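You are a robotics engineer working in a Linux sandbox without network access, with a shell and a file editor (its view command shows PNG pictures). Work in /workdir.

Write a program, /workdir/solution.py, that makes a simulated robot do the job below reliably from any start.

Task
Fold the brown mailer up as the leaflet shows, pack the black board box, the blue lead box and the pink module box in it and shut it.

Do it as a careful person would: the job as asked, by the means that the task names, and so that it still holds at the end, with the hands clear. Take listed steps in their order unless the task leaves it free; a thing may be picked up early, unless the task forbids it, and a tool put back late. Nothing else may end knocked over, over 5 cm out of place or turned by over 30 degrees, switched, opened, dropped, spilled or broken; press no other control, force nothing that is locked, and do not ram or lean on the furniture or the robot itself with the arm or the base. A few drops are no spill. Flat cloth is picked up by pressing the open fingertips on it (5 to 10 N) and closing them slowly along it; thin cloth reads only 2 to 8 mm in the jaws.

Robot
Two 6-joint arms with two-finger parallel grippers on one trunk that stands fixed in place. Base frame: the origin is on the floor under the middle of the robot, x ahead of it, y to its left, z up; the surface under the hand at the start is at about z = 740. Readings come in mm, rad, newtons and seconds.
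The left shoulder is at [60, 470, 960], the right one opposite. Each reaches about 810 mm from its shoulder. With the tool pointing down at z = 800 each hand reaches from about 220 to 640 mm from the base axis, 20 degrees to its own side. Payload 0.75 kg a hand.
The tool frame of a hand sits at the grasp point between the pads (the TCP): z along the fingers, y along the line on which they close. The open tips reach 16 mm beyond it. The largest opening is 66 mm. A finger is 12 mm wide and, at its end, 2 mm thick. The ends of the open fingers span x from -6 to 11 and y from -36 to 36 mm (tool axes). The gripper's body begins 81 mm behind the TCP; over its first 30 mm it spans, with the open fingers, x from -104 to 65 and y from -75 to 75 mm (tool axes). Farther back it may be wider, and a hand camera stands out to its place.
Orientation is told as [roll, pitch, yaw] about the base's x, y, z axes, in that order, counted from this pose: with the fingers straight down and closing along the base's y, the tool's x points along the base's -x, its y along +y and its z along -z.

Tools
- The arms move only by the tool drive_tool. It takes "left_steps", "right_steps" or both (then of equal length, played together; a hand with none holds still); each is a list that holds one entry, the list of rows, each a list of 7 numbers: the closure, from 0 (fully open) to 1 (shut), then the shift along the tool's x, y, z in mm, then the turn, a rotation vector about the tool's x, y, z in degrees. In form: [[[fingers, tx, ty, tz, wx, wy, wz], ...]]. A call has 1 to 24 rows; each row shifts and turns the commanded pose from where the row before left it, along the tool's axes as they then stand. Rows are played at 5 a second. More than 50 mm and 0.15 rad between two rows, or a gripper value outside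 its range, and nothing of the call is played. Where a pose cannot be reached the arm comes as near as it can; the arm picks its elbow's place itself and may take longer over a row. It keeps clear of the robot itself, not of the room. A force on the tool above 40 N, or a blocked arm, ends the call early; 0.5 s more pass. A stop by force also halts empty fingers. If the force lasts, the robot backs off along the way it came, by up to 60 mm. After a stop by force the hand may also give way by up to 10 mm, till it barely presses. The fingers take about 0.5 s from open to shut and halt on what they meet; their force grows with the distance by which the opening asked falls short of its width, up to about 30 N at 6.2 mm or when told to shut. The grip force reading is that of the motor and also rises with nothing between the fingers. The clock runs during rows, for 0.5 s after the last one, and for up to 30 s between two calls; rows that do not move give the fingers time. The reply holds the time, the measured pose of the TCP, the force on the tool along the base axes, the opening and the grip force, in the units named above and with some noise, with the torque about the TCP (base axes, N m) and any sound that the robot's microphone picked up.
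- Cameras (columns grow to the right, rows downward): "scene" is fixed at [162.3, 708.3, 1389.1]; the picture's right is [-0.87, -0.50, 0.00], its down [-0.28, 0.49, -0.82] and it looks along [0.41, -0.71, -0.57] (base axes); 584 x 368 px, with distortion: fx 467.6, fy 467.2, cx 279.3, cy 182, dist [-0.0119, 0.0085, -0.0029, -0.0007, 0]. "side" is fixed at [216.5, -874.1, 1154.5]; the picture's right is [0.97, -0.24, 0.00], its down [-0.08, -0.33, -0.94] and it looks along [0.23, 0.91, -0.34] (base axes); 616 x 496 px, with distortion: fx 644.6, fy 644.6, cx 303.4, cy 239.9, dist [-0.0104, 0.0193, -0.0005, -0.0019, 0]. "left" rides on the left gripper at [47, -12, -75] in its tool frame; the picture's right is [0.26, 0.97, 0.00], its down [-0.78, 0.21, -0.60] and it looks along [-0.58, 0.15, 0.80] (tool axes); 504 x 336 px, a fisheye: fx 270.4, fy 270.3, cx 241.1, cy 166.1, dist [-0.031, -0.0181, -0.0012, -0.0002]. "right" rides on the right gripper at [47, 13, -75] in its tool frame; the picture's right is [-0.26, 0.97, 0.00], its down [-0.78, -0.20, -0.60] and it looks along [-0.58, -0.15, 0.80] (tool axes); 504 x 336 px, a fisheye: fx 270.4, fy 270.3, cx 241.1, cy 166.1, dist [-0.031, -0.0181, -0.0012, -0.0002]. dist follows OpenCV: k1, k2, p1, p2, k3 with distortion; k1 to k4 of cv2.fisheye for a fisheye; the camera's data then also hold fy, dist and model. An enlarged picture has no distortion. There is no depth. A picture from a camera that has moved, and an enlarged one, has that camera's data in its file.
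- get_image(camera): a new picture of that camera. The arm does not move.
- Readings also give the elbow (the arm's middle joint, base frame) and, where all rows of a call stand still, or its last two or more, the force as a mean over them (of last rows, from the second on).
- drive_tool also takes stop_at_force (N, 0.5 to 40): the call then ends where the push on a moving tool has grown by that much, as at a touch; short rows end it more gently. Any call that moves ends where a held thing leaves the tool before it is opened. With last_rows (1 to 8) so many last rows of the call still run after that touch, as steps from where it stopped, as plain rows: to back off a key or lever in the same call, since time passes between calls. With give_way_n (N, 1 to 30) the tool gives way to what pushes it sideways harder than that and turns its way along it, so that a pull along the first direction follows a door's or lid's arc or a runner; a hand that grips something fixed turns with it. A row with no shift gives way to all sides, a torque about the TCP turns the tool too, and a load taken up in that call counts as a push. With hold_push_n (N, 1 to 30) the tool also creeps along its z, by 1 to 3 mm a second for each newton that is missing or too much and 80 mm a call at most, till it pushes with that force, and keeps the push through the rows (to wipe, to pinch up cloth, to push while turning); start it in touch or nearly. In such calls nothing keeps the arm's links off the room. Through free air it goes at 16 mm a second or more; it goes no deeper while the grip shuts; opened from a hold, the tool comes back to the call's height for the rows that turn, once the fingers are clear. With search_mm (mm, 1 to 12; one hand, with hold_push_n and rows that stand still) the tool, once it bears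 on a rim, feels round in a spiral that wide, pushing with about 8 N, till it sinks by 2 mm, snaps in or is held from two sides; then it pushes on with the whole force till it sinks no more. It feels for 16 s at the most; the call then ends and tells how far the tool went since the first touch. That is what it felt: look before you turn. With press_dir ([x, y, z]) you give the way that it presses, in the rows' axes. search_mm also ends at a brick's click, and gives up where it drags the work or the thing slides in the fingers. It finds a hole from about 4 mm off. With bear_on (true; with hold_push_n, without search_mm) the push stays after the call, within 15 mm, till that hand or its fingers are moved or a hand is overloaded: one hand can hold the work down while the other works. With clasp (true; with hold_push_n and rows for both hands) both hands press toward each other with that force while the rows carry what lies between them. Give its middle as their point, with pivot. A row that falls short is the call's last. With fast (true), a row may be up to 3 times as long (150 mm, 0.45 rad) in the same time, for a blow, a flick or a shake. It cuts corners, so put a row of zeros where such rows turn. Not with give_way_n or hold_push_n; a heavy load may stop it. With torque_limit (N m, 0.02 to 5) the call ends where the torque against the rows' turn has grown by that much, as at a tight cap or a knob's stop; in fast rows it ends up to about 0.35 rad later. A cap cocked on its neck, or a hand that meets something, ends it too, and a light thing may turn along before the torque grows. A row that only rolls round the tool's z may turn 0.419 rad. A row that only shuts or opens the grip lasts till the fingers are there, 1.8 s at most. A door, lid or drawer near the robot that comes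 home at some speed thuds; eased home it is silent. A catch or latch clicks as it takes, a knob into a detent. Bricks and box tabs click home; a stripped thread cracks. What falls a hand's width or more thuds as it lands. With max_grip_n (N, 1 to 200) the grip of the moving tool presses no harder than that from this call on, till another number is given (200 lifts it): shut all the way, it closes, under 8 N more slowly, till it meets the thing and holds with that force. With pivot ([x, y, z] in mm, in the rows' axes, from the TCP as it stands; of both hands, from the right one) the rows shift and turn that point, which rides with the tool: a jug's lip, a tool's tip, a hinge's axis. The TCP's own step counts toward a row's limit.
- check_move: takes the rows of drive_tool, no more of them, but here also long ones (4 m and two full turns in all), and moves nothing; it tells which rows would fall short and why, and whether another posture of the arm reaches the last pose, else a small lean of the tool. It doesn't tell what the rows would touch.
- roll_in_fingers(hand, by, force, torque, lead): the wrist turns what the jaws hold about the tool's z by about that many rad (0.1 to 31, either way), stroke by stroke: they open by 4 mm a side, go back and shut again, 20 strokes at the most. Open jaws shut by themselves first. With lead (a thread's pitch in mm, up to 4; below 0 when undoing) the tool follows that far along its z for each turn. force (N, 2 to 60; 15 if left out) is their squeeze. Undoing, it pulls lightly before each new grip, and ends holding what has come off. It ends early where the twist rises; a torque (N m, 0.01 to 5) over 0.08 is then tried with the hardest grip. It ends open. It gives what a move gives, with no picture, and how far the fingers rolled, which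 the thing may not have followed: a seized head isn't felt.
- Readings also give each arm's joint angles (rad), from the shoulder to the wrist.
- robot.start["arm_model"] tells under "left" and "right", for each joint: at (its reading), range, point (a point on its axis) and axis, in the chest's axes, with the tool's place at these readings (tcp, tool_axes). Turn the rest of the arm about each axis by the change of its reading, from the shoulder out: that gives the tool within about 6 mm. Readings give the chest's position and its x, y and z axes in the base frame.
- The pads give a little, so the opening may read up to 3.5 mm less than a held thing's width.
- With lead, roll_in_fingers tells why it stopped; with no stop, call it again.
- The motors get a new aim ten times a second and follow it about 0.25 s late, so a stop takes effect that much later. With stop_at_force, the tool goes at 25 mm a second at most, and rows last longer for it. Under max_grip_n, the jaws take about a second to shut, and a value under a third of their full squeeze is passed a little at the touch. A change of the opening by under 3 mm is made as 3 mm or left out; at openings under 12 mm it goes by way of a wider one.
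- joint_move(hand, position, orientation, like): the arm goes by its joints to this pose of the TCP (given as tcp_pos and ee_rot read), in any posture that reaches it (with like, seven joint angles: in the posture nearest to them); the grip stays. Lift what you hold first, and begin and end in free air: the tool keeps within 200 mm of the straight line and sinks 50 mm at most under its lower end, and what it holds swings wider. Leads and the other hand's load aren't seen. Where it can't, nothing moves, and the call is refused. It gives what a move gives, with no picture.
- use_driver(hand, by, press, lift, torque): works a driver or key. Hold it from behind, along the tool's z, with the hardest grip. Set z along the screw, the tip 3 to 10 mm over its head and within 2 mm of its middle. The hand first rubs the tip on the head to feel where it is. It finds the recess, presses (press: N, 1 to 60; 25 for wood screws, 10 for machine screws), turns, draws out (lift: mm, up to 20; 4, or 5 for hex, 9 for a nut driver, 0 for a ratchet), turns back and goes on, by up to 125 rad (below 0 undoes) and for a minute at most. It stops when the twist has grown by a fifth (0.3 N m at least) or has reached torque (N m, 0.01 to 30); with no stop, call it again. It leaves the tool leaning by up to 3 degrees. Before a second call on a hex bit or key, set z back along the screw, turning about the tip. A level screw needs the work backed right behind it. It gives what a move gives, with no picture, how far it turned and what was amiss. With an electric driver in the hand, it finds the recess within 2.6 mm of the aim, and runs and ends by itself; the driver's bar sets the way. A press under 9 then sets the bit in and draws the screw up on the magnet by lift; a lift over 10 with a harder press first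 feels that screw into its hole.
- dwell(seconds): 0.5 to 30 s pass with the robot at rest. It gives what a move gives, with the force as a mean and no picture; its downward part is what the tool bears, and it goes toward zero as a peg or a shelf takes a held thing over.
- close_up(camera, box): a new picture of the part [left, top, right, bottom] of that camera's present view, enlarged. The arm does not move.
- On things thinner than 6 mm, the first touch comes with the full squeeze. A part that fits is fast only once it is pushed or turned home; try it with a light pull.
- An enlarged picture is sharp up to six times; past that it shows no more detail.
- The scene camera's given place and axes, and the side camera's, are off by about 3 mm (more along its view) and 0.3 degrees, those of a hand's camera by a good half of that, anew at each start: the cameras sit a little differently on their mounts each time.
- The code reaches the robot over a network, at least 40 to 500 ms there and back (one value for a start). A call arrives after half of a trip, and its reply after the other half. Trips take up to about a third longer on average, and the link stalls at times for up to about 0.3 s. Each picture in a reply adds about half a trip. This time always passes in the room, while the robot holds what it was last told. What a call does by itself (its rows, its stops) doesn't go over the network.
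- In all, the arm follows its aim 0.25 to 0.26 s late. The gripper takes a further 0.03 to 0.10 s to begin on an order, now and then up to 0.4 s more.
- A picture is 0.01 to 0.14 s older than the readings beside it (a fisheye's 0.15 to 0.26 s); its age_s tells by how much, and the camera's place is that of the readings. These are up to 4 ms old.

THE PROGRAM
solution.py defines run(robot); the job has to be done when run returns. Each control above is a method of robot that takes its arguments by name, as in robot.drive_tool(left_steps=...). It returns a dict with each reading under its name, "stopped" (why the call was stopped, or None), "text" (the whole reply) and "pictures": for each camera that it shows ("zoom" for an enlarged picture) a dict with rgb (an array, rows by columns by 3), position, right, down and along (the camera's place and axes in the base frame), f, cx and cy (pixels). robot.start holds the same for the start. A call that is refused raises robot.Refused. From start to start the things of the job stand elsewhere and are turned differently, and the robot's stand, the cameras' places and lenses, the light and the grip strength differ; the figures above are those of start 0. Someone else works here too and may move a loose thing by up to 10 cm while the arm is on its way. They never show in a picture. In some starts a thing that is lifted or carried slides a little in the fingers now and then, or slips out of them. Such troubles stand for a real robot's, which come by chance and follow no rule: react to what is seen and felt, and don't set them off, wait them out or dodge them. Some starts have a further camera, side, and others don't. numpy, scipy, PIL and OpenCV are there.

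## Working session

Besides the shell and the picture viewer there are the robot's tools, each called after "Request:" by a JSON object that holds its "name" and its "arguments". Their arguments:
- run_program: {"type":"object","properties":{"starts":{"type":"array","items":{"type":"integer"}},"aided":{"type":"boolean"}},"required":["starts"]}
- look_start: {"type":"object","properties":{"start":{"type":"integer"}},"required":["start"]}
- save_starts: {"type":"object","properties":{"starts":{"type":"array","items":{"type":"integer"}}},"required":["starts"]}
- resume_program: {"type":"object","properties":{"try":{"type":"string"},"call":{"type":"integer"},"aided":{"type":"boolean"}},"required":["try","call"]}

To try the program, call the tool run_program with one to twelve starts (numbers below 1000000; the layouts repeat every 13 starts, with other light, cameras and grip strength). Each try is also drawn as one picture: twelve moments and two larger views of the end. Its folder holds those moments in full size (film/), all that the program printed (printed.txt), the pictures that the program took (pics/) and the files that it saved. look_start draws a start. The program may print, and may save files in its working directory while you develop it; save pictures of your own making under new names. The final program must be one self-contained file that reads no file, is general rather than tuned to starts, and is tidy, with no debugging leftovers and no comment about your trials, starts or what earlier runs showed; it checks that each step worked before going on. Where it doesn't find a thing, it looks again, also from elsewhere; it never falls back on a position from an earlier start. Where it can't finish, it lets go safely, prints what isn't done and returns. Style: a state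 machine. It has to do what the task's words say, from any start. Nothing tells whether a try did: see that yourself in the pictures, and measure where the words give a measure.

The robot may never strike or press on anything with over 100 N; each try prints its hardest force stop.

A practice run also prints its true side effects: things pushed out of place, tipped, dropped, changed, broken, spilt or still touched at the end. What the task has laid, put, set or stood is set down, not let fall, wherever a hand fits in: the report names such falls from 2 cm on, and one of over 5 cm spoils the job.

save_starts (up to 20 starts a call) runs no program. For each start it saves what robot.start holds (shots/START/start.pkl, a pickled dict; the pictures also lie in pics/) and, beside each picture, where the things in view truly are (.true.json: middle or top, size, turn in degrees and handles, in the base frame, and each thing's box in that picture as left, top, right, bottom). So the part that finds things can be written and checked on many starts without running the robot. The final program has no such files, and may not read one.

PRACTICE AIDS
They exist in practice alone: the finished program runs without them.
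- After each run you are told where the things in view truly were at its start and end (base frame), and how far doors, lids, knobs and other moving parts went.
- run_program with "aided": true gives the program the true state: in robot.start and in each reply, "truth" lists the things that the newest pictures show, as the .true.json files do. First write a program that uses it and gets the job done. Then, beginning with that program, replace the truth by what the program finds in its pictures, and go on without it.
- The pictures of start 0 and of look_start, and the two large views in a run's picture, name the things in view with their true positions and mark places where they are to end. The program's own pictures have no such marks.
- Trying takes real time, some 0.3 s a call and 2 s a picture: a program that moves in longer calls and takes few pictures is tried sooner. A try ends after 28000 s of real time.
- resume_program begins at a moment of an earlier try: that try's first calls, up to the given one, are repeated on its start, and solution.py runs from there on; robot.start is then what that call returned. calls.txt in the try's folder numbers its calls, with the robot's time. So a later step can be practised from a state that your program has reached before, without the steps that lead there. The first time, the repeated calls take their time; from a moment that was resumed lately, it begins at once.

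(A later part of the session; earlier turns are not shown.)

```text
truly, at the start (base frame, mm): brown mailer middle [344.0, -89.0, 741.0], turned -66.0 degrees; black board box middle [668.0, -170.0, 749.0], turned -155.0 degrees; brown mailer inside top [347.0, -87.0, 743.0], turned -66.0 degrees; blue lead box middle [407.0, 271.0, 750.0], turned -6.0 degrees; pink module box middle [327.0, -406.0, 757.0], turned 159.0 degrees; brown mailer right front ear middle [318.0, -237.0, 741.0], turned to -0.0 degrees (shut 90.0, open 0.0); brown mailer right outer wall middle [398.0, -210.0, 741.0], turned to -0.0 degrees (shut 90.0, open 0.0); brown mailer right wall top middle [411.0, -239.0, 741.0], turned to 0.0 degrees (shut 90.0, open 0.0); brown mailer right inner wall middle [424.0, -268.0, 741.0], turned to 0.0 degrees (shut 90.0, open 0.0); brown mailer front wall middle [266.0, -124.0, 741.0], turned to 0.0 degrees (shut 90.0, open 0.0); brown mailer right back ear middle [471.0, -169.0, 741.0], turned to 0.0 degrees (shut 90.0, open 0.0); brown mailer back wall middle [422.0, -54.0, 741.0], turned to -0.0 degrees (shut 90.0, open 0.0); brown mailer right lid wing middle [545.0, -123.0, 741.0], turned to 0.0 degrees (shut 90.0, open 0.0); brown mailer left outer wall middle [290.0, 32.0, 741.0], turned to -0.0 degrees (shut 90.0, open 0.0); brown mailer left wall top middle [276.0, 62.0, 741.0], turned to 0.0 degrees (shut 90.0, open 0.0); brown mailer left front ear middle [216.0, -9.0, 741.0], turned to -0.0 degrees (shut 90.0, open 0.0)
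truly, at the end (base frame, mm): brown mailer middle [406.0, -16.0, 741.0], turned -87.0 degrees; black board box middle [415.0, -67.0, 752.0], turned 5.0 degrees; brown mailer inside top [410.0, -15.0, 743.0], turned -87.0 degrees; blue lead box middle [410.0, 42.0, 753.0], turned 1.0 degrees; pink module box middle [409.0, -11.0, 760.0], turned 4.0 degrees; brown mailer left wall top middle [400.0, 84.0, 800.0], turned to 83.2 degrees (shut 90.0, open 0.0); brown mailer right wall top middle [412.0, -116.0, 799.0], turned to 92.4 degrees (shut 90.0, open 0.0); brown mailer left front ear middle [369.0, 82.0, 769.0], turned to 89.7 degrees (shut 90.0, open 0.0); brown mailer right front ear middle [380.0, -117.0, 769.0], turned to 89.5 degrees (shut 90.0, open 0.0); brown mailer left lid wing middle [401.0, 77.0, 776.0], turned to 89.4 degrees (shut 90.0, open 0.0); brown mailer right lid wing middle [412.0, -107.0, 776.0], turned to 92.3 degrees (shut 90.0, open 0.0); brown mailer left outer wall middle [400.0, 88.0, 771.0], turned to 89.6 degrees (shut 90.0, open 0.0); brown mailer left inner wall middle [401.0, 81.0, 772.0], turned to 96.0 degrees (shut 90.0, open 0.0); brown mailer right outer wall middle [412.0, -119.0, 771.0], turned to 89.5 degrees (shut 90.0, open 0.0); brown mailer right inner wall middle [412.0, -112.0, 771.0], turned to 86.9 degrees (shut 90.0, open 0.0); brown mailer lid middle [407.0, -16.0, 797.0], turned to 91.5 degrees (shut 90.0, open 0.0)
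truly, parts that move: brown mailer right front ear turns from 90 (shut) to 0 (open) degrees: -0 at the start, -68.2 to 150.5 on the way, 89.5 at the end; brown mailer right outer wall turns from 90 (shut) to 0 (open) degrees: -0 at the start, -0.1 to 90.4 on the way, 89.5 at the end; brown mailer right wall top turns from 90 (shut) to 0 (open) degrees: 0 at the start, -0.2 to 98.5 on the way, 92.4 at the end; brown mailer right inner wall turns from 90 (shut) to 0 (open) degrees: 0 at the start, -0.2 to 109.9 on the way, 86.9 at the end; brown mailer front wall turns from 90 (shut) to 0 (open) degrees: 0 at the start, 0 to 159.3 on the way, 89.4 at the end; brown mailer right back ear turns from 90 (shut) to 0 (open) degrees: 0 at the start, -70.1 to 151.2 on the way, 89.5 at the end; brown mailer back wall turns from 90 (shut) to 0 (open) degrees: -0 at the start, -0.1 to 159.6 on the way, 91.3 at the end; brown mailer right lid wing turns from 90 (shut) to 0 (open) degrees: 0 at the start, -36.4 to 154.7 on the way, 92.3 at the end
The mailer is folded, packed and shut.

start 164: the program ran to its end; ended at 2050 s after 960 calls; force stops 0; side effects: none; picture: runs/125_start164/film.png
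truly, at the start (base frame, mm): brown mailer middle [357.0, -28.0, 741.0], turned -60.0 degrees; black board box middle [362.0, -307.0, 749.0], turned -28.0 degrees; brown mailer inside top [360.0, -26.0, 743.0], turned -60.0 degrees; blue lead box middle [461.0, 249.0, 750.0], turned -11.0 degrees; pink module box middle [526.0, -339.0, 757.0], turned 49.0 degrees; brown mailer left back ear middle [366.0, 122.0, 741.0], turned to 0.0 degrees (shut 90.0, open 0.0); brown mailer left outer wall middle [290.0, 86.0, 741.0], turned to -0.0 degrees (shut 90.0, open 0.0); brown mailer left wall top middle [273.0, 114.0, 741.0], turned to 0.0 degrees (shut 90.0, open 0.0); brown mailer left inner wall middle [257.0, 141.0, 741.0], turned to 0.0 degrees (shut 90.0, open 0.0); brown mailer left lid wing middle [447.0, 156.0, 741.0], turned to 0.0 degrees (shut 90.0, open 0.0); brown mailer back wall middle [431.0, 15.0, 741.0], turned to -0.0 degrees (shut 90.0, open 0.0); brown mailer left front ear middle [221.0, 37.0, 741.0], turned to -0.0 degrees (shut 90.0, open 0.0); brown mailer lid middle [503.0, 57.0, 741.0], turned to -0.0 degrees (shut 90.0, open 0.0); brown mailer front wall middle [283.0, -71.0, 741.0], turned to 0.0 degrees (shut 90.0, open 0.0); brown mailer tuck flap middle [572.0, 98.0, 741.0], turned to -0.0 degrees (shut 90.0, open 0.0); brown mailer right inner wall middle [456.0, -198.0, 741.0], turned to 0.0 degrees (shut 90.0, open 0.0)
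truly, at the end (base frame, mm): brown mailer middle [425.0, -16.0, 741.0], turned -87.0 degrees; black board box middle [435.0, -70.0, 752.0], turned 4.0 degrees; brown mailer inside top [429.0, -15.0, 743.0], turned -87.0 degrees; blue lead box middle [429.0, 42.0, 753.0], turned 1.0 degrees; pink module box middle [432.0, -11.0, 760.0], turned -174.0 degrees; brown mailer right wall top middle [429.0, -116.0, 799.0], turned to 92.4 degrees (shut 90.0, open 0.0); brown mailer left wall top middle [421.0, 85.0, 799.0], turned to 91.8 degrees (shut 90.0, open 0.0); brown mailer right front ear middle [397.0, -117.0, 769.0], turned to 89.5 degrees (shut 90.0, open 0.0); brown mailer left front ear middle [389.0, 83.0, 769.0], turned to 89.5 degrees (shut 90.0, open 0.0); brown mailer right lid wing middle [430.0, -107.0, 776.0], turned to 92.4 degrees (shut 90.0, open 0.0); brown mailer left lid wing middle [422.0, 76.0, 776.0], turned to 91.0 degrees (shut 90.0, open 0.0); brown mailer right outer wall middle [429.0, -119.0, 771.0], turned to 89.5 degrees (shut 90.0, open 0.0); brown mailer right inner wall middle [429.0, -112.0, 771.0], turned to 86.9 degrees (shut 90.0, open 0.0); brown mailer left outer wall middle [420.0, 88.0, 771.0], turned to 89.5 degrees (shut 90.0, open 0.0); brown mailer left inner wall middle [421.0, 81.0, 771.0], turned to 87.5 degrees (shut 90.0, open 0.0); brown mailer lid middle [426.0, -16.0, 797.0], turned to 91.5 degrees (shut 90.0, open 0.0)
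truly, parts that move: brown mailer left back ear turns from 90 (shut) to 0 (open) degrees: 0 at the start, -73.1 to 150.1 on the way, 89.5 at the end; brown mailer left outer wall turns from 90 (shut) to 0 (open) degrees: -0 at the start, -0.1 to 90.5 on the way, 89.5 at the end; brown mailer left wall top turns from 90 (shut) to 0 (open) degrees: 0 at the start, -0.8 to 99 on the way, 91.8 at the end; brown mailer left inner wall turns from 90 (shut) to 0 (open) degrees: 0 at the start, -0.5 to 109.9 on the way, 87.5 at the end; brown mailer left lid wing turns from 90 (shut) to 0 (open) degrees: 0 at the start, 0 to 152.6 on the way, 91 at the end; brown mailer back wall turns from 90 (shut) to 0 (open) degrees: -0 at the start, -0.1 to 160.6 on the way, 91.3 at the end; brown mailer left front ear turns from 90 (shut) to 0 (open) degrees: -0 at the start, -72.9 to 155.7 on the way, 89.5 at the end; brown mailer lid turns from 90 (shut) to 0 (open) degrees: -0 at the start, -11.5 to 91.5 on the way, 91.5 at the end
trouble: the side flap has stayed flat
The mailer is folded, packed and shut.

start 165: the program ran to its end; ended at 1864 s after 906 calls; force stops 0; side effects: none; picture: runs/125_start165/film.png
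truly, at the start (base frame, mm): brown mailer middle [344.0, -70.0, 741.0], turned -77.0 degrees; black board box middle [659.0, -226.0, 749.0], turned -8.0 degrees; brown mailer inside top [348.0, -69.0, 743.0], turned -77.0 degrees; blue lead box middle [543.0, 303.0, 750.0], turned -94.0 degrees; pink module box middle [414.0, -323.0, 757.0], turned 179.0 degrees; brown mailer left outer wall middle [315.0, 60.0, 741.0], turned to -0.0 degrees (shut 90.0, open 0.0); brown mailer left wall top middle [308.0, 91.0, 741.0], turned to 0.0 degrees (shut 90.0, open 0.0); brown mailer left back ear middle [399.0, 71.0, 741.0], turned to 0.0 degrees (shut 90.0, open 0.0); brown mailer left inner wall middle [301.0, 122.0, 741.0], turned to 0.0 degrees (shut 90.0, open 0.0); brown mailer right inner wall middle [387.0, -262.0, 741.0], turned to 0.0 degrees (shut 90.0, open 0.0); brown mailer right wall top middle [380.0, -231.0, 741.0], turned to 0.0 degrees (shut 90.0, open 0.0); brown mailer right outer wall middle [373.0, -199.0, 741.0], turned to -0.0 degrees (shut 90.0, open 0.0); brown mailer left front ear middle [235.0, 34.0, 741.0], turned to -0.0 degrees (shut 90.0, open 0.0); brown mailer right back ear middle [453.0, -173.0, 741.0], turned to 0.0 degrees (shut 90.0, open 0.0); brown mailer left lid wing middle [486.0, 78.0, 741.0], turned to 0.0 degrees (shut 90.0, open 0.0); brown mailer right front ear middle [289.0, -210.0, 741.0], turned to -0.0 degrees (shut 90.0, open 0.0)
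truly, at the end (base frame, mm): brown mailer middle [409.0, -27.0, 741.0], turned -87.0 degrees; black board box middle [420.0, -81.0, 752.0], turned 9.0 degrees; brown mailer inside top [413.0, -27.0, 743.0], turned -87.0 degrees; blue lead box middle [411.0, 28.0, 753.0], turned 178.0 degrees; pink module box middle [410.0, -25.0, 760.0], turned -176.0 degrees; brown mailer left wall top middle [404.0, 73.0, 799.0], turned to 93.4 degrees (shut 90.0, open 0.0); brown mailer right wall top middle [414.0, -127.0, 799.0], turned to 92.4 degrees (shut 90.0, open 0.0); brown mailer left front ear middle [372.0, 71.0, 769.0], turned to 89.7 degrees (shut 90.0, open 0.0); brown mailer right front ear middle [382.0, -129.0, 769.0], turned to 89.5 degrees (shut 90.0, open 0.0); brown mailer left lid wing middle [405.0, 63.0, 776.0], turned to 94.5 degrees (shut 90.0, open 0.0); brown mailer left outer wall middle [403.0, 76.0, 771.0], turned to 89.5 degrees (shut 90.0, open 0.0); brown mailer left inner wall middle [404.0, 69.0, 771.0], turned to 85.9 degrees (shut 90.0, open 0.0); brown mailer right lid wing middle [414.0, -118.0, 776.0], turned to 92.1 degrees (shut 90.0, open 0.0); brown mailer right outer wall middle [414.0, -130.0, 771.0], turned to 89.5 degrees (shut 90.0, open 0.0); brown mailer right inner wall middle [414.0, -123.0, 771.0], turned to 86.9 degrees (shut 90.0, open 0.0); brown mailer lid middle [410.0, -27.0, 797.0], turned to 91.5 degrees (shut 90.0, open 0.0)
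truly, parts that move: brown mailer left outer wall turns from 90 (shut) to 0 (open) degrees: -0 at the start, -2.7 to 90.6 on the way, 89.5 at the end; brown mailer left wall top turns from 90 (shut) to 0 (open) degrees: 0 at the start, -0.8 to 98.9 on the way, 93.4 at the end; brown mailer left back ear turns from 90 (shut) to 0 (open) degrees: 0 at the start, -71.6 to 152 on the way, 89.5 at the end; brown mailer left inner wall turns from 90 (shut) to 0 (open) degrees: 0 at the start, -0.3 to 109.7 on the way, 85.9 at the end; brown mailer right inner wall turns from 90 (shut) to 0 (open) degrees: 0 at the start, 0 to 109.8 on the way, 86.9 at the end; brown mailer right wall top turns from 90 (shut) to 0 (open) degrees: 0 at the start, -0.1 to 98.8 on the way, 92.4 at the end; brown mailer right outer wall turns from 90 (shut) to 0 (open) degrees: -0 at the start, -0.1 to 90.5 on the way, 89.5 at the end; brown mailer left front ear turns from 90 (shut) to 0 (open) degrees: -0 at the start, -73 to 157.8 on the way, 89.7 at the end
The mailer is folded, packed and shut.

start 166: the program ran to its end; ended at 1944 s after 882 calls; force stops 0; side effects: none; picture: runs/125_start166/film.png
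truly, at the start (base frame, mm): brown mailer middle [350.0, -101.0, 741.0], turned -54.0 degrees; black board box middle [637.0, -208.0, 749.0], turned 85.0 degrees; brown mailer inside top [353.0, -99.0, 743.0], turned -54.0 degrees; blue lead box middle [385.0, 238.0, 750.0], turned -59.0 degrees; pink module box middle [414.0, -385.0, 757.0], turned -52.0 degrees; brown mailer left outer wall middle [272.0, 6.0, 741.0], turned to -0.0 degrees (shut 90.0, open 0.0); brown mailer left wall top middle [253.0, 32.0, 741.0], turned to 0.0 degrees (shut 90.0, open 0.0); brown mailer right front ear middle [355.0, -252.0, 741.0], turned to -0.0 degrees (shut 90.0, open 0.0); brown mailer left inner wall middle [234.0, 58.0, 741.0], turned to 0.0 degrees (shut 90.0, open 0.0); brown mailer left back ear middle [344.0, 49.0, 741.0], turned to 0.0 degrees (shut 90.0, open 0.0); brown mailer right outer wall middle [427.0, -209.0, 741.0], turned to -0.0 degrees (shut 90.0, open 0.0); brown mailer right wall top middle [446.0, -235.0, 741.0], turned to 0.0 degrees (shut 90.0, open 0.0); brown mailer left front ear middle [208.0, -50.0, 741.0], turned to -0.0 degrees (shut 90.0, open 0.0); brown mailer front wall middle [281.0, -151.0, 741.0], turned to 0.0 degrees (shut 90.0, open 0.0); brown mailer right inner wall middle [465.0, -260.0, 741.0], turned to 0.0 degrees (shut 90.0, open 0.0); brown mailer left lid wing middle [421.0, 90.0, 741.0], turned to 0.0 degrees (shut 90.0, open 0.0)
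truly, at the end (base frame, mm): brown mailer middle [397.0, -25.0, 741.0], turned -87.0 degrees; black board box middle [403.0, -73.0, 752.0], turned -175.0 degrees; brown mailer inside top [401.0, -25.0, 743.0], turned -87.0 degrees; blue lead box middle [401.0, 33.0, 753.0], turned -178.0 degrees; pink module box middle [400.0, -20.0, 760.0], turned 4.0 degrees; brown mailer left wall top middle [392.0, 75.0, 799.0], turned to 94.0 degrees (shut 90.0, open 0.0); brown mailer right wall top middle [403.0, -125.0, 799.0], turned to 92.3 degrees (shut 90.0, open 0.0); brown mailer right front ear middle [371.0, -127.0, 769.0], turned to 89.5 degrees (shut 90.0, open 0.0); brown mailer left front ear middle [360.0, 73.0, 769.0], turned to 89.6 degrees (shut 90.0, open 0.0); brown mailer left lid wing middle [393.0, 66.0, 776.0], turned to 92.3 degrees (shut 90.0, open 0.0); brown mailer right lid wing middle [403.0, -116.0, 776.0], turned to 92.1 degrees (shut 90.0, open 0.0); brown mailer left outer wall middle [392.0, 78.0, 771.0], turned to 89.5 degrees (shut 90.0, open 0.0); brown mailer left inner wall middle [392.0, 71.0, 771.0], turned to 85.3 degrees (shut 90.0, open 0.0); brown mailer right outer wall middle [403.0, -128.0, 771.0], turned to 89.5 degrees (shut 90.0, open 0.0); brown mailer right inner wall middle [403.0, -121.0, 771.0], turned to 87.0 degrees (shut 90.0, open 0.0); brown mailer lid middle [398.0, -25.0, 797.0], turned to 91.5 degrees (shut 90.0, open 0.0)
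truly, parts that move: brown mailer left outer wall turns from 90 (shut) to 0 (open) degrees: -0 at the start, -1 to 90.5 on the way, 89.5 at the end; brown mailer left wall top turns from 90 (shut) to 0 (open) degrees: 0 at the start, -0.7 to 99 on the way, 94 at the end; brown mailer right front ear turns from 90 (shut) to 0 (open) degrees: -0 at the start, -58.1 to 154.1 on the way, 89.5 at the end; brown mailer left inner wall turns from 90 (shut) to 0 (open) degrees: 0 at the start, -0.2 to 106.6 on the way, 85.3 at the end; brown mailer left back ear turns from 90 (shut) to 0 (open) degrees: 0 at the start, -69.1 to 151.9 on the way, 89.5 at the end; brown mailer right outer wall turns from 90 (shut) to 0 (open) degrees: -0 at the start, -0.1 to 90.5 on the way, 89.5 at the end; brown mailer right wall top turns from 90 (shut) to 0 (open) degrees: 0 at the start, -0.4 to 98.9 on the way, 92.3 at the end; brown mailer left front ear turns from 90 (shut) to 0 (open) degrees: -0 at the start, -58.1 to 153.8 on the way, 89.6 at the end
The mailer is folded, packed and shut.
```

```bash
cd /workdir; grep -n "def lock_side_wall" -A62 parts/50_walls.py; python3 - <<'E'
import sys,glob,cv2,numpy as np,os
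rows=[]
for s in range(155,167):
    d=f'runs/125_start{s}'
    f=sorted(glob.glob(d+'/pics/*_right.png'),key=lambda p:int(os.path.basename(p).split('_')[0]))
    ims=[cv2.resize(cv2.imread(p)[:230,80:400],(256,184)) for p in (f[-3],f[-1])]
    cv2.putText(ims[0],str(s),(5,175),0,0.7,(0,0,255),2); rows.append(np.hstack(ims))
cv2.imwrite('tmp/m.png',np.vstack([np.hstack(rows[i:i+3]) for i in range(0,12,3)]))
E
```

```text
249:    def lock_side_wall(self, hand):
250-        """Pinch the inner panel against the outer wall and draw it down till its tabs click."""
251-        clicks = self.body.clicks
252-        for squeeze in (8, 12, 12):
253-            self.move({hand: [self.astride(hand, z, grip, 0, push=(0, 0, 0))
254-                              for z, grip in np.linspace((22, 0.44), (27, 1), 9)]}, max_grip_n=200)
255-            say(self,hand,'pinch'); see(self,'pinch',cam='scene',save=False)
256-            if self.body.gap(hand) > 11:        # the tabs are dragging on the floor
257-                self.move({hand: [self.astride(hand, 33, 1, 0, push=(0, 0, 3), rows=4), Goal(rows=2)]})
258-                say(self,hand,'pinch up')
259-            if not 5 < self.body.gap(hand) < 20:
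260-                raise Trouble("the side wall does not fold flat")
261-            self.move({hand: [Goal(rows=3),
262-                              self.astride(hand, 10, 1, 0, push=(0, 0, -3 - squeeze), rows=12),
263-                              Goal(rows=3)]}, max_grip_n=squeeze)
264-            say(self,hand,'slid'); see(self,'slid',save=False,cam='scene')
265-            self.move({hand: [Goal(force=np.zeros(3), rows=2), Goal(grip=0.6, rows=3),
266-                              self.astride(hand, 23, 0.6, 0, pace=8)]}, max_grip_n=200)
267-            if self.body.clicks >= clicks + 2:
268-                break
269-        self.mailer.angles.update({hand + " outer": 90, hand + " rim": 90, hand + " inner": 90})
270-        self.move({hand: [Goal(shift=60 * UP, pace=15), self.gate(hand)]})
271-
272-    def seat_side_wall(self, hand):
273-        """Press on the rim with the flank of the fingers, so that the tabs go right home."""
274-        def over(z, **more):
275-            return self.at(hand, -5, 86, z, (0, 50, 4, -70), grip=1.0, **more)
276-
277-        self.move({hand: [self.at(hand, -40, 190, 120, (0, 30, 0, -30)), over(84)]}, settle=True)
278-        self.move({hand: [over(66, pace=5), over(61, push=(0, 0, -9), rows=5), Goal(rows=3)]})
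279-        say(self,hand,'seat')
280-        self.move({hand: [over(66, push=(0, 0, 0), rows=3), over(88, pace=10),
281-                          self.at(hand, -60, 210, 130, (0, 20))]})
```

View /workdir/tmp/m.png

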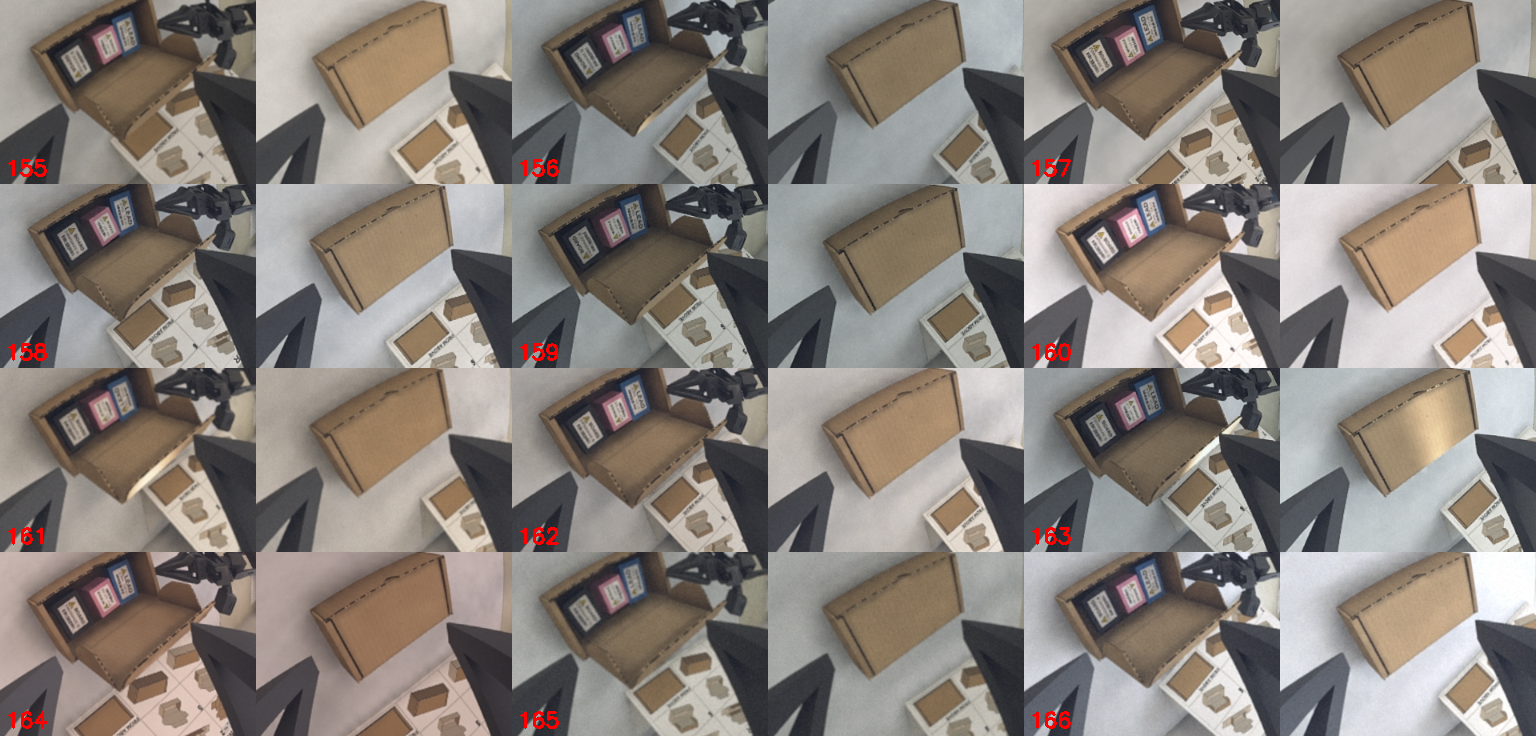

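Request:
{"name": "run_program", "arguments": {"starts": [130011,260012,390000,520001,650002,780003,910004,13006,26007,39008,52009,65010]}}

```text
start 130011: the program ran to its end; ended at 2094 s after 941 calls; force stops 0; side effects: none; picture: runs/126_start130011/film.png
truly, at the start (base frame, mm): brown mailer middle [350.0, -109.0, 741.0], turned -96.0 degrees; black board box middle [487.0, -368.0, 749.0], turned 12.0 degrees; brown mailer inside top [354.0, -110.0, 743.0], turned -96.0 degrees; blue lead box middle [419.0, 238.0, 750.0], turned -33.0 degrees; pink module box middle [591.0, -288.0, 757.0], turned 110.0 degrees; brown mailer right outer wall middle [337.0, -241.0, 741.0], turned to -0.0 degrees (shut 90.0, open 0.0); brown mailer right wall top middle [334.0, -273.0, 741.0], turned to 0.0 degrees (shut 90.0, open 0.0); brown mailer right back ear middle [421.0, -242.0, 741.0], turned to 0.0 degrees (shut 90.0, open 0.0); brown mailer right inner wall middle [331.0, -305.0, 741.0], turned to 0.0 degrees (shut 90.0, open 0.0); brown mailer right front ear middle [254.0, -225.0, 741.0], turned to -0.0 degrees (shut 90.0, open 0.0); brown mailer right lid wing middle [508.0, -239.0, 741.0], turned to 0.0 degrees (shut 90.0, open 0.0); brown mailer back wall middle [435.0, -118.0, 741.0], turned to -0.0 degrees (shut 90.0, open 0.0); brown mailer front wall middle [265.0, -101.0, 741.0], turned to 0.0 degrees (shut 90.0, open 0.0); brown mailer lid middle [519.0, -126.0, 741.0], turned to -0.0 degrees (shut 90.0, open 0.0); brown mailer left front ear middle [278.0, 23.0, 741.0], turned to -0.0 degrees (shut 90.0, open 0.0); brown mailer left outer wall middle [363.0, 23.0, 741.0], turned to -0.0 degrees (shut 90.0, open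 0.0)
truly, at the end (base frame, mm): brown mailer middle [414.0, -31.0, 741.0], turned -88.0 degrees; black board box middle [419.0, -81.0, 752.0], turned 4.0 degrees; brown mailer inside top [418.0, -31.0, 743.0], turned -88.0 degrees; blue lead box middle [418.0, 27.0, 753.0], turned 3.0 degrees; pink module box middle [417.0, -26.0, 760.0], turned -178.0 degrees; brown mailer left wall top middle [411.0, 69.0, 799.0], turned to 94.1 degrees (shut 90.0, open 0.0); brown mailer right wall top middle [418.0, -131.0, 799.0], turned to 92.4 degrees (shut 90.0, open 0.0); brown mailer left front ear middle [379.0, 68.0, 769.0], turned to 89.6 degrees (shut 90.0, open 0.0); brown mailer right front ear middle [386.0, -132.0, 769.0], turned to 89.5 degrees (shut 90.0, open 0.0); brown mailer left lid wing middle [412.0, 61.0, 776.0], turned to 90.5 degrees (shut 90.0, open 0.0); brown mailer left outer wall middle [411.0, 73.0, 771.0], turned to 89.5 degrees (shut 90.0, open 0.0); brown mailer right lid wing middle [418.0, -123.0, 776.0], turned to 90.5 degrees (shut 90.0, open 0.0); brown mailer left inner wall middle [411.0, 65.0, 771.0], turned to 85.2 degrees (shut 90.0, open 0.0); brown mailer right outer wall middle [418.0, -134.0, 771.0], turned to 89.5 degrees (shut 90.0, open 0.0); brown mailer right inner wall middle [418.0, -127.0, 771.0], turned to 86.9 degrees (shut 90.0, open 0.0); brown mailer lid middle [415.0, -31.0, 797.0], turned to 91.5 degrees (shut 90.0, open 0.0)
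truly, parts that move: brown mailer right outer wall turns from 90 (shut) to 0 (open) degrees: -0 at the start, -0.1 to 90.7 on the way, 89.5 at the end; brown mailer right wall top turns from 90 (shut) to 0 (open) degrees: 0 at the start, -0.9 to 98 on the way, 92.4 at the end; brown mailer right back ear turns from 90 (shut) to 0 (open) degrees: 0 at the start, -77.5 to 148.2 on the way, 89.5 at the end; brown mailer right inner wall turns from 90 (shut) to 0 (open) degrees: 0 at the start, -0.1 to 109.4 on the way, 86.9 at the end; brown mailer right front ear turns from 90 (shut) to 0 (open) degrees: -0 at the start, -73.8 to 151.9 on the way, 89.5 at the end; brown mailer right lid wing turns from 90 (shut) to 0 (open) degrees: 0 at the start, -36 to 151.9 on the way, 90.5 at the end; brown mailer back wall turns from 90 (shut) to 0 (open) degrees: -0 at the start, -0.1 to 161.9 on the way, 91.3 at the end; brown mailer front wall turns from 90 (shut) to 0 (open) degrees: 0 at the start, -0.3 to 161.1 on the way, 89.4 at the end
trouble: the arm was stopped: stopped in row 6 (right hand): the held thing left the tool; the commanded pose is now the measured one
The mailer is folded, packed and shut.

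start 260012: the program ran to its end; ended at 2260 s after 931 calls; force stops 0; side effects: none; picture: runs/126_start260012/film.png
truly, at the start (base frame, mm): brown mailer middle [429.0, -142.0, 741.0], turned -4.0 degrees; black board box middle [290.0, -478.0, 749.0], turned -31.0 degrees; brown mailer inside top [429.0, -138.0, 743.0], turned -4.0 degrees; blue lead box middle [525.0, 289.0, 750.0], turned 37.0 degrees; pink module box middle [280.0, -291.0, 757.0], turned 112.0 degrees; brown mailer left lid wing middle [327.0, 35.0, 741.0], turned to 0.0 degrees (shut 90.0, open 0.0); brown mailer left back ear middle [310.0, -50.0, 741.0], turned to 0.0 degrees (shut 90.0, open 0.0); brown mailer lid middle [440.0, 27.0, 741.0], turned to -0.0 degrees (shut 90.0, open 0.0); brown mailer back wall middle [435.0, -56.0, 741.0], turned to -0.0 degrees (shut 90.0, open 0.0); brown mailer tuck flap middle [445.0, 107.0, 741.0], turned to -0.0 degrees (shut 90.0, open 0.0); brown mailer left outer wall middle [297.0, -134.0, 741.0], turned to -0.0 degrees (shut 90.0, open 0.0); brown mailer left wall top middle [265.0, -132.0, 741.0], turned to 0.0 degrees (shut 90.0, open 0.0); brown mailer left inner wall middle [233.0, -130.0, 741.0], turned to 0.0 degrees (shut 90.0, open 0.0); brown mailer right lid wing middle [553.0, 21.0, 741.0], turned to 0.0 degrees (shut 90.0, open 0.0); brown mailer right back ear middle [559.0, -66.0, 741.0], turned to 0.0 degrees (shut 90.0, open 0.0); brown mailer front wall middle [424.0, -227.0, 741.0], turned to 0.0 degrees (shut 90.0, open 0.0)
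truly, at the end (base frame, mm): brown mailer middle [413.0, -15.0, 741.0], turned -87.0 degrees; black board box middle [421.0, -67.0, 752.0], turned -173.0 degrees; brown mailer inside top [417.0, -15.0, 743.0], turned -87.0 degrees; blue lead box middle [417.0, 43.0, 753.0], turned 1.0 degrees; pink module box middle [415.0, -8.0, 760.0], turned 3.0 degrees; brown mailer left wall top middle [407.0, 85.0, 799.0], turned to 92.7 degrees (shut 90.0, open 0.0); brown mailer right wall top middle [419.0, -116.0, 799.0], turned to 92.8 degrees (shut 90.0, open 0.0); brown mailer right front ear middle [387.0, -117.0, 769.0], turned to 89.5 degrees (shut 90.0, open 0.0); brown mailer left front ear middle [375.0, 83.0, 769.0], turned to 89.5 degrees (shut 90.0, open 0.0); brown mailer left lid wing middle [408.0, 76.0, 776.0], turned to 90.1 degrees (shut 90.0, open 0.0); brown mailer right lid wing middle [419.0, -106.0, 776.0], turned to 93.9 degrees (shut 90.0, open 0.0); brown mailer left outer wall middle [407.0, 88.0, 771.0], turned to 89.5 degrees (shut 90.0, open 0.0); brown mailer left inner wall middle [407.0, 81.0, 771.0], turned to 86.6 degrees (shut 90.0, open 0.0); brown mailer right outer wall middle [419.0, -119.0, 771.0], turned to 89.5 degrees (shut 90.0, open 0.0); brown mailer right inner wall middle [419.0, -112.0, 771.0], turned to 86.5 degrees (shut 90.0, open 0.0); brown mailer lid middle [414.0, -15.0, 797.0], turned to 91.4 degrees (shut 90.0, open 0.0)
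truly, parts that move: brown mailer left lid wing turns from 90 (shut) to 0 (open) degrees: 0 at the start, 0 to 151.4 on the way, 90.1 at the end; brown mailer left back ear turns from 90 (shut) to 0 (open) degrees: 0 at the start, -68.8 to 146.6 on the way, 89.5 at the end; brown mailer lid turns from 90 (shut) to 0 (open) degrees: -0 at the start, -10.4 to 91.4 on the way, 91.4 at the end; brown mailer back wall turns from 90 (shut) to 0 (open) degrees: -0 at the start, -0.1 to 159.2 on the way, 91.3 at the end; brown mailer tuck flap turns from 90 (shut) to 0 (open) degrees: -0 at the start, -0.1 to 127.4 on the way, 88.2 at the end; brown mailer left outer wall turns from 90 (shut) to 0 (open) degrees: -0 at the start, -0.9 to 90.4 on the way, 89.5 at the end; brown mailer left wall top turns from 90 (shut) to 0 (open) degrees: 0 at the start, -0.6 to 98.7 on the way, 92.7 at the end; brown mailer left inner wall turns from 90 (shut) to 0 (open) degrees: 0 at the start, -0.3 to 106.1 on the way, 86.6 at the end
The mailer is folded, packed and shut.

start 390000: the program ran to its end; ended at 2104 s after 960 calls; force stops 0; side effects: none; picture: runs/126_start390000/film.png
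truly, at the start (base frame, mm): brown mailer middle [376.0, -58.0, 741.0], turned -78.0 degrees; black board box middle [497.0, -342.0, 749.0], turned -174.0 degrees; brown mailer inside top [380.0, -57.0, 743.0], turned -78.0 degrees; blue lead box middle [441.0, 276.0, 750.0], turned 47.0 degrees; pink module box middle [647.0, -234.0, 757.0], turned -85.0 degrees; brown mailer right inner wall middle [417.0, -251.0, 741.0], turned to 0.0 degrees (shut 90.0, open 0.0); brown mailer right wall top middle [410.0, -219.0, 741.0], turned to 0.0 degrees (shut 90.0, open 0.0); brown mailer left wall top middle [342.0, 103.0, 741.0], turned to 0.0 degrees (shut 90.0, open 0.0); brown mailer left outer wall middle [349.0, 71.0, 741.0], turned to -0.0 degrees (shut 90.0, open 0.0); brown mailer right outer wall middle [404.0, -188.0, 741.0], turned to -0.0 degrees (shut 90.0, open 0.0); brown mailer left inner wall middle [335.0, 134.0, 741.0], turned to 0.0 degrees (shut 90.0, open 0.0); brown mailer left front ear middle [268.0, 46.0, 741.0], turned to -0.0 degrees (shut 90.0, open 0.0); brown mailer right front ear middle [320.0, -198.0, 741.0], turned to -0.0 degrees (shut 90.0, open 0.0); brown mailer left back ear middle [432.0, 81.0, 741.0], turned to 0.0 degrees (shut 90.0, open 0.0); brown mailer right back ear middle [484.0, -163.0, 741.0], turned to 0.0 degrees (shut 90.0, open 0.0); brown mailer left lid wing middle [519.0, 88.0, 741.0], turned to 0.0 degrees (shut 90.0, open 0.0)
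truly, at the end (base frame, mm): brown mailer middle [416.0, -20.0, 741.0], turned -88.0 degrees; black board box middle [422.0, -70.0, 752.0], turned -174.0 degrees; brown mailer inside top [420.0, -19.0, 743.0], turned -88.0 degrees; blue lead box middle [419.0, 39.0, 753.0], turned -1.0 degrees; pink module box middle [418.0, -14.0, 760.0], turned -177.0 degrees; brown mailer left wall top middle [412.0, 80.0, 799.0], turned to 94.1 degrees (shut 90.0, open 0.0); brown mailer right wall top middle [420.0, -120.0, 799.0], turned to 92.3 degrees (shut 90.0, open 0.0); brown mailer left lid wing middle [413.0, 72.0, 776.0], turned to 90.0 degrees (shut 90.0, open 0.0); brown mailer left outer wall middle [411.0, 84.0, 771.0], turned to 89.6 degrees (shut 90.0, open 0.0); brown mailer right lid wing middle [420.0, -111.0, 776.0], turned to 90.8 degrees (shut 90.0, open 0.0); brown mailer left inner wall middle [412.0, 77.0, 771.0], turned to 85.2 degrees (shut 90.0, open 0.0); brown mailer right outer wall middle [420.0, -123.0, 771.0], turned to 89.5 degrees (shut 90.0, open 0.0); brown mailer right inner wall middle [420.0, -116.0, 771.0], turned to 86.9 degrees (shut 90.0, open 0.0); brown mailer lid middle [416.0, -20.0, 797.0], turned to 91.5 degrees (shut 90.0, open 0.0); brown mailer front wall middle [359.0, -22.0, 770.0], turned to 89.4 degrees (shut 90.0, open 0.0); brown mailer tuck flap middle [362.0, -22.0, 769.0], turned to 88.0 degrees (shut 90.0, open 0.0)
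truly, parts that move: brown mailer right inner wall turns from 90 (shut) to 0 (open) degrees: 0 at the start, 0 to 110.3 on the way, 86.9 at the end; brown mailer right wall top turns from 90 (shut) to 0 (open) degrees: 0 at the start, -0.2 to 98.8 on the way, 92.3 at the end; brown mailer left wall top turns from 90 (shut) to 0 (open) degrees: 0 at the start, -0.7 to 99.3 on the way, 94.1 at the end; brown mailer left outer wall turns from 90 (shut) to 0 (open) degrees: -0 at the start, -2.3 to 90.5 on the way, 89.6 at the end; brown mailer right outer wall turns from 90 (shut) to 0 (open) degrees: -0 at the start, -0.1 to 90.5 on the way, 89.5 at the end; brown mailer left inner wall turns from 90 (shut) to 0 (open) degrees: 0 at the start, -0.1 to 106.2 on the way, 85.2 at the end; brown mailer left front ear turns from 90 (shut) to 0 (open) degrees: -0 at the start, -69.9 to 157.8 on the way, 89.5 at the end; brown mailer right front ear turns from 90 (shut) to 0 (open) degrees: -0 at the start, -69.9 to 146.4 on the way, 89.5 at the end
trouble: the arm was stopped: stopped in row 7 (left hand): the held thing left the tool; the commanded pose is now the measured one
The mailer is folded, packed and shut.

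start 520001: the program ran to its end; ended at 1968 s after 906 calls; force stops 0; side effects: none; picture: runs/126_start520001/film.png
truly, at the start (base frame, mm): brown mailer middle [353.0, -75.0, 741.0], turned -102.0 degrees; black board box middle [588.0, -415.0, 749.0], turned -79.0 degrees; brown mailer inside top [357.0, -76.0, 743.0], turned -102.0 degrees; blue lead box middle [612.0, 225.0, 750.0], turned 164.0 degrees; pink module box middle [500.0, -315.0, 757.0], turned -111.0 degrees; brown mailer left front ear middle [297.0, 64.0, 741.0], turned to -0.0 degrees (shut 90.0, open 0.0); brown mailer front wall middle [269.0, -57.0, 741.0], turned to 0.0 degrees (shut 90.0, open 0.0); brown mailer left outer wall middle [381.0, 54.0, 741.0], turned to -0.0 degrees (shut 90.0, open 0.0); brown mailer left wall top middle [387.0, 86.0, 741.0], turned to 0.0 degrees (shut 90.0, open 0.0); brown mailer left inner wall middle [394.0, 117.0, 741.0], turned to 0.0 degrees (shut 90.0, open 0.0); brown mailer right inner wall middle [312.0, -267.0, 741.0], turned to 0.0 degrees (shut 90.0, open 0.0); brown mailer right wall top middle [318.0, -236.0, 741.0], turned to 0.0 degrees (shut 90.0, open 0.0); brown mailer left back ear middle [461.0, 29.0, 741.0], turned to 0.0 degrees (shut 90.0, open 0.0); brown mailer right outer wall middle [325.0, -205.0, 741.0], turned to -0.0 degrees (shut 90.0, open 0.0); brown mailer right back ear middle [409.0, -215.0, 741.0], turned to 0.0 degrees (shut 90.0, open 0.0); brown mailer back wall middle [437.0, -93.0, 741.0], turned to -0.0 degrees (shut 90.0, open 0.0)
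truly, at the end (base frame, mm): brown mailer middle [408.0, -21.0, 741.0], turned -89.0 degrees; black board box middle [416.0, -69.0, 752.0], turned 4.0 degrees; brown mailer inside top [412.0, -21.0, 743.0], turned -89.0 degrees; blue lead box middle [414.0, 37.0, 753.0], turned -180.0 degrees; pink module box middle [419.0, -15.0, 760.0], turned -179.0 degrees; brown mailer right wall top middle [410.0, -121.0, 799.0], turned to 92.2 degrees (shut 90.0, open 0.0); brown mailer left wall top middle [406.0, 79.0, 799.0], turned to 93.9 degrees (shut 90.0, open 0.0); brown mailer right front ear middle [378.0, -122.0, 769.0], turned to 89.5 degrees (shut 90.0, open 0.0); brown mailer left front ear middle [374.0, 78.0, 769.0], turned to 89.8 degrees (shut 90.0, open 0.0); brown mailer right lid wing middle [410.0, -111.0, 776.0], turned to 94.7 degrees (shut 90.0, open 0.0); brown mailer right outer wall middle [410.0, -124.0, 771.0], turned to 89.5 degrees (shut 90.0, open 0.0); brown mailer right inner wall middle [410.0, -117.0, 771.0], turned to 87.1 degrees (shut 90.0, open 0.0); brown mailer left lid wing middle [407.0, 71.0, 776.0], turned to 90.0 degrees (shut 90.0, open 0.0); brown mailer left outer wall middle [406.0, 83.0, 771.0], turned to 89.6 degrees (shut 90.0, open 0.0); brown mailer left inner wall middle [406.0, 75.0, 771.0], turned to 85.4 degrees (shut 90.0, open 0.0); brown mailer lid middle [409.0, -21.0, 797.0], turned to 91.5 degrees (shut 90.0, open 0.0)
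truly, parts that move: brown mailer left front ear turns from 90 (shut) to 0 (open) degrees: -0 at the start, -71.7 to 159.4 on the way, 89.8 at the end; brown mailer front wall turns from 90 (shut) to 0 (open) degrees: 0 at the start, -0.2 to 160.4 on the way, 89.4 at the end; brown mailer left outer wall turns from 90 (shut) to 0 (open) degrees: -0 at the start, -0.7 to 90.6 on the way, 89.6 at the end; brown mailer left wall top turns from 90 (shut) to 0 (open) degrees: 0 at the start, -0.8 to 99.1 on the way, 93.9 at the end; brown mailer left inner wall turns from 90 (shut) to 0 (open) degrees: 0 at the start, -0.4 to 105.2 on the way, 85.4 at the end; brown mailer right inner wall turns from 90 (shut) to 0 (open) degrees: 0 at the start, 0 to 108.5 on the way, 87.1 at the end; brown mailer right wall top turns from 90 (shut) to 0 (open) degrees: 0 at the start, -0.1 to 98.9 on the way, 92.2 at the end; brown mailer left back ear turns from 90 (shut) to 0 (open) degrees: 0 at the start, -72.1 to 149.4 on the way, 89.5 at the end
The mailer is folded, packed and shut.

start 650002: the program ran to its end; ended at 2145 s after 916 calls; force stops 0; side effects: none; picture: runs/126_start650002/film.png
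truly, at the start (base frame, mm): brown mailer middle [336.0, -128.0, 741.0], turned -59.0 degrees; black board box middle [342.0, -472.0, 749.0], turned 70.0 degrees; brown mailer inside top [339.0, -126.0, 743.0], turned -59.0 degrees; blue lead box middle [451.0, 279.0, 750.0], turned -8.0 degrees; pink module box middle [538.0, -341.0, 757.0], turned -135.0 degrees; brown mailer right front ear middle [327.0, -279.0, 741.0], turned to -0.0 degrees (shut 90.0, open 0.0); brown mailer right inner wall middle [436.0, -298.0, 741.0], turned to 0.0 degrees (shut 90.0, open 0.0); brown mailer right wall top middle [419.0, -270.0, 741.0], turned to 0.0 degrees (shut 90.0, open 0.0); brown mailer right outer wall middle [403.0, -242.0, 741.0], turned to -0.0 degrees (shut 90.0, open 0.0); brown mailer left outer wall middle [268.0, -14.0, 741.0], turned to -0.0 degrees (shut 90.0, open 0.0); brown mailer left wall top middle [252.0, 14.0, 741.0], turned to 0.0 degrees (shut 90.0, open 0.0); brown mailer right back ear middle [471.0, -193.0, 741.0], turned to 0.0 degrees (shut 90.0, open 0.0); brown mailer front wall middle [262.0, -172.0, 741.0], turned to 0.0 degrees (shut 90.0, open 0.0); brown mailer left inner wall middle [235.0, 41.0, 741.0], turned to 0.0 degrees (shut 90.0, open 0.0); brown mailer left back ear middle [344.0, 22.0, 741.0], turned to 0.0 degrees (shut 90.0, open 0.0); brown mailer left front ear middle [200.0, -64.0, 741.0], turned to -0.0 degrees (shut 90.0, open 0.0)
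truly, at the end (base frame, mm): brown mailer middle [410.0, -8.0, 741.0], turned -87.0 degrees; black board box middle [414.0, -63.0, 752.0], turned 4.0 degrees; brown mailer inside top [414.0, -8.0, 743.0], turned -87.0 degrees; blue lead box middle [413.0, 51.0, 753.0], turned 0.0 degrees; pink module box middle [410.0, -1.0, 760.0], turned 8.0 degrees; brown mailer left wall top middle [404.0, 92.0, 799.0], turned to 94.2 degrees (shut 90.0, open 0.0); brown mailer right wall top middle [416.0, -108.0, 799.0], turned to 92.4 degrees (shut 90.0, open 0.0); brown mailer right front ear middle [384.0, -110.0, 769.0], turned to 89.5 degrees (shut 90.0, open 0.0); brown mailer left front ear middle [372.0, 90.0, 769.0], turned to 89.8 degrees (shut 90.0, open 0.0); brown mailer left lid wing middle [405.0, 85.0, 776.0], turned to 88.9 degrees (shut 90.0, open 0.0); brown mailer right lid wing middle [416.0, -99.0, 776.0], turned to 90.9 degrees (shut 90.0, open 0.0); brown mailer left outer wall middle [404.0, 96.0, 771.0], turned to 89.6 degrees (shut 90.0, open 0.0); brown mailer left inner wall middle [404.0, 88.0, 771.0], turned to 85.1 degrees (shut 90.0, open 0.0); brown mailer right outer wall middle [416.0, -111.0, 771.0], turned to 89.5 degrees (shut 90.0, open 0.0); brown mailer right inner wall middle [415.0, -104.0, 771.0], turned to 86.9 degrees (shut 90.0, open 0.0); brown mailer lid middle [411.0, -8.0, 797.0], turned to 91.5 degrees (shut 90.0, open 0.0)
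truly, parts that move: brown mailer right front ear turns from 90 (shut) to 0 (open) degrees: -0 at the start, -69.7 to 152.2 on the way, 89.5 at the end; brown mailer right inner wall turns from 90 (shut) to 0 (open) degrees: 0 at the start, -0.1 to 105.6 on the way, 86.9 at the end; brown mailer right wall top turns from 90 (shut) to 0 (open) degrees: 0 at the start, -0.3 to 98.8 on the way, 92.4 at the end; brown mailer right outer wall turns from 90 (shut) to 0 (open) degrees: -0 at the start, -0.1 to 90.5 on the way, 89.5 at the end; brown mailer left outer wall turns from 90 (shut) to 0 (open) degrees: -0 at the start, -0.1 to 90.6 on the way, 89.6 at the end; brown mailer left wall top turns from 90 (shut) to 0 (open) degrees: 0 at the start, -0.8 to 98.5 on the way, 94.2 at the end; brown mailer right back ear turns from 90 (shut) to 0 (open) degrees: 0 at the start, -75 to 153.7 on the way, 89.5 at the end; brown mailer front wall turns from 90 (shut) to 0 (open) degrees: 0 at the start, 0 to 159.8 on the way, 89.4 at the end
The mailer is folded, packed and shut.

start 780003: the program ran to its end; ended at 1900 s after 865 calls; force stops 0; side effects: none; picture: runs/126_start780003/film.png
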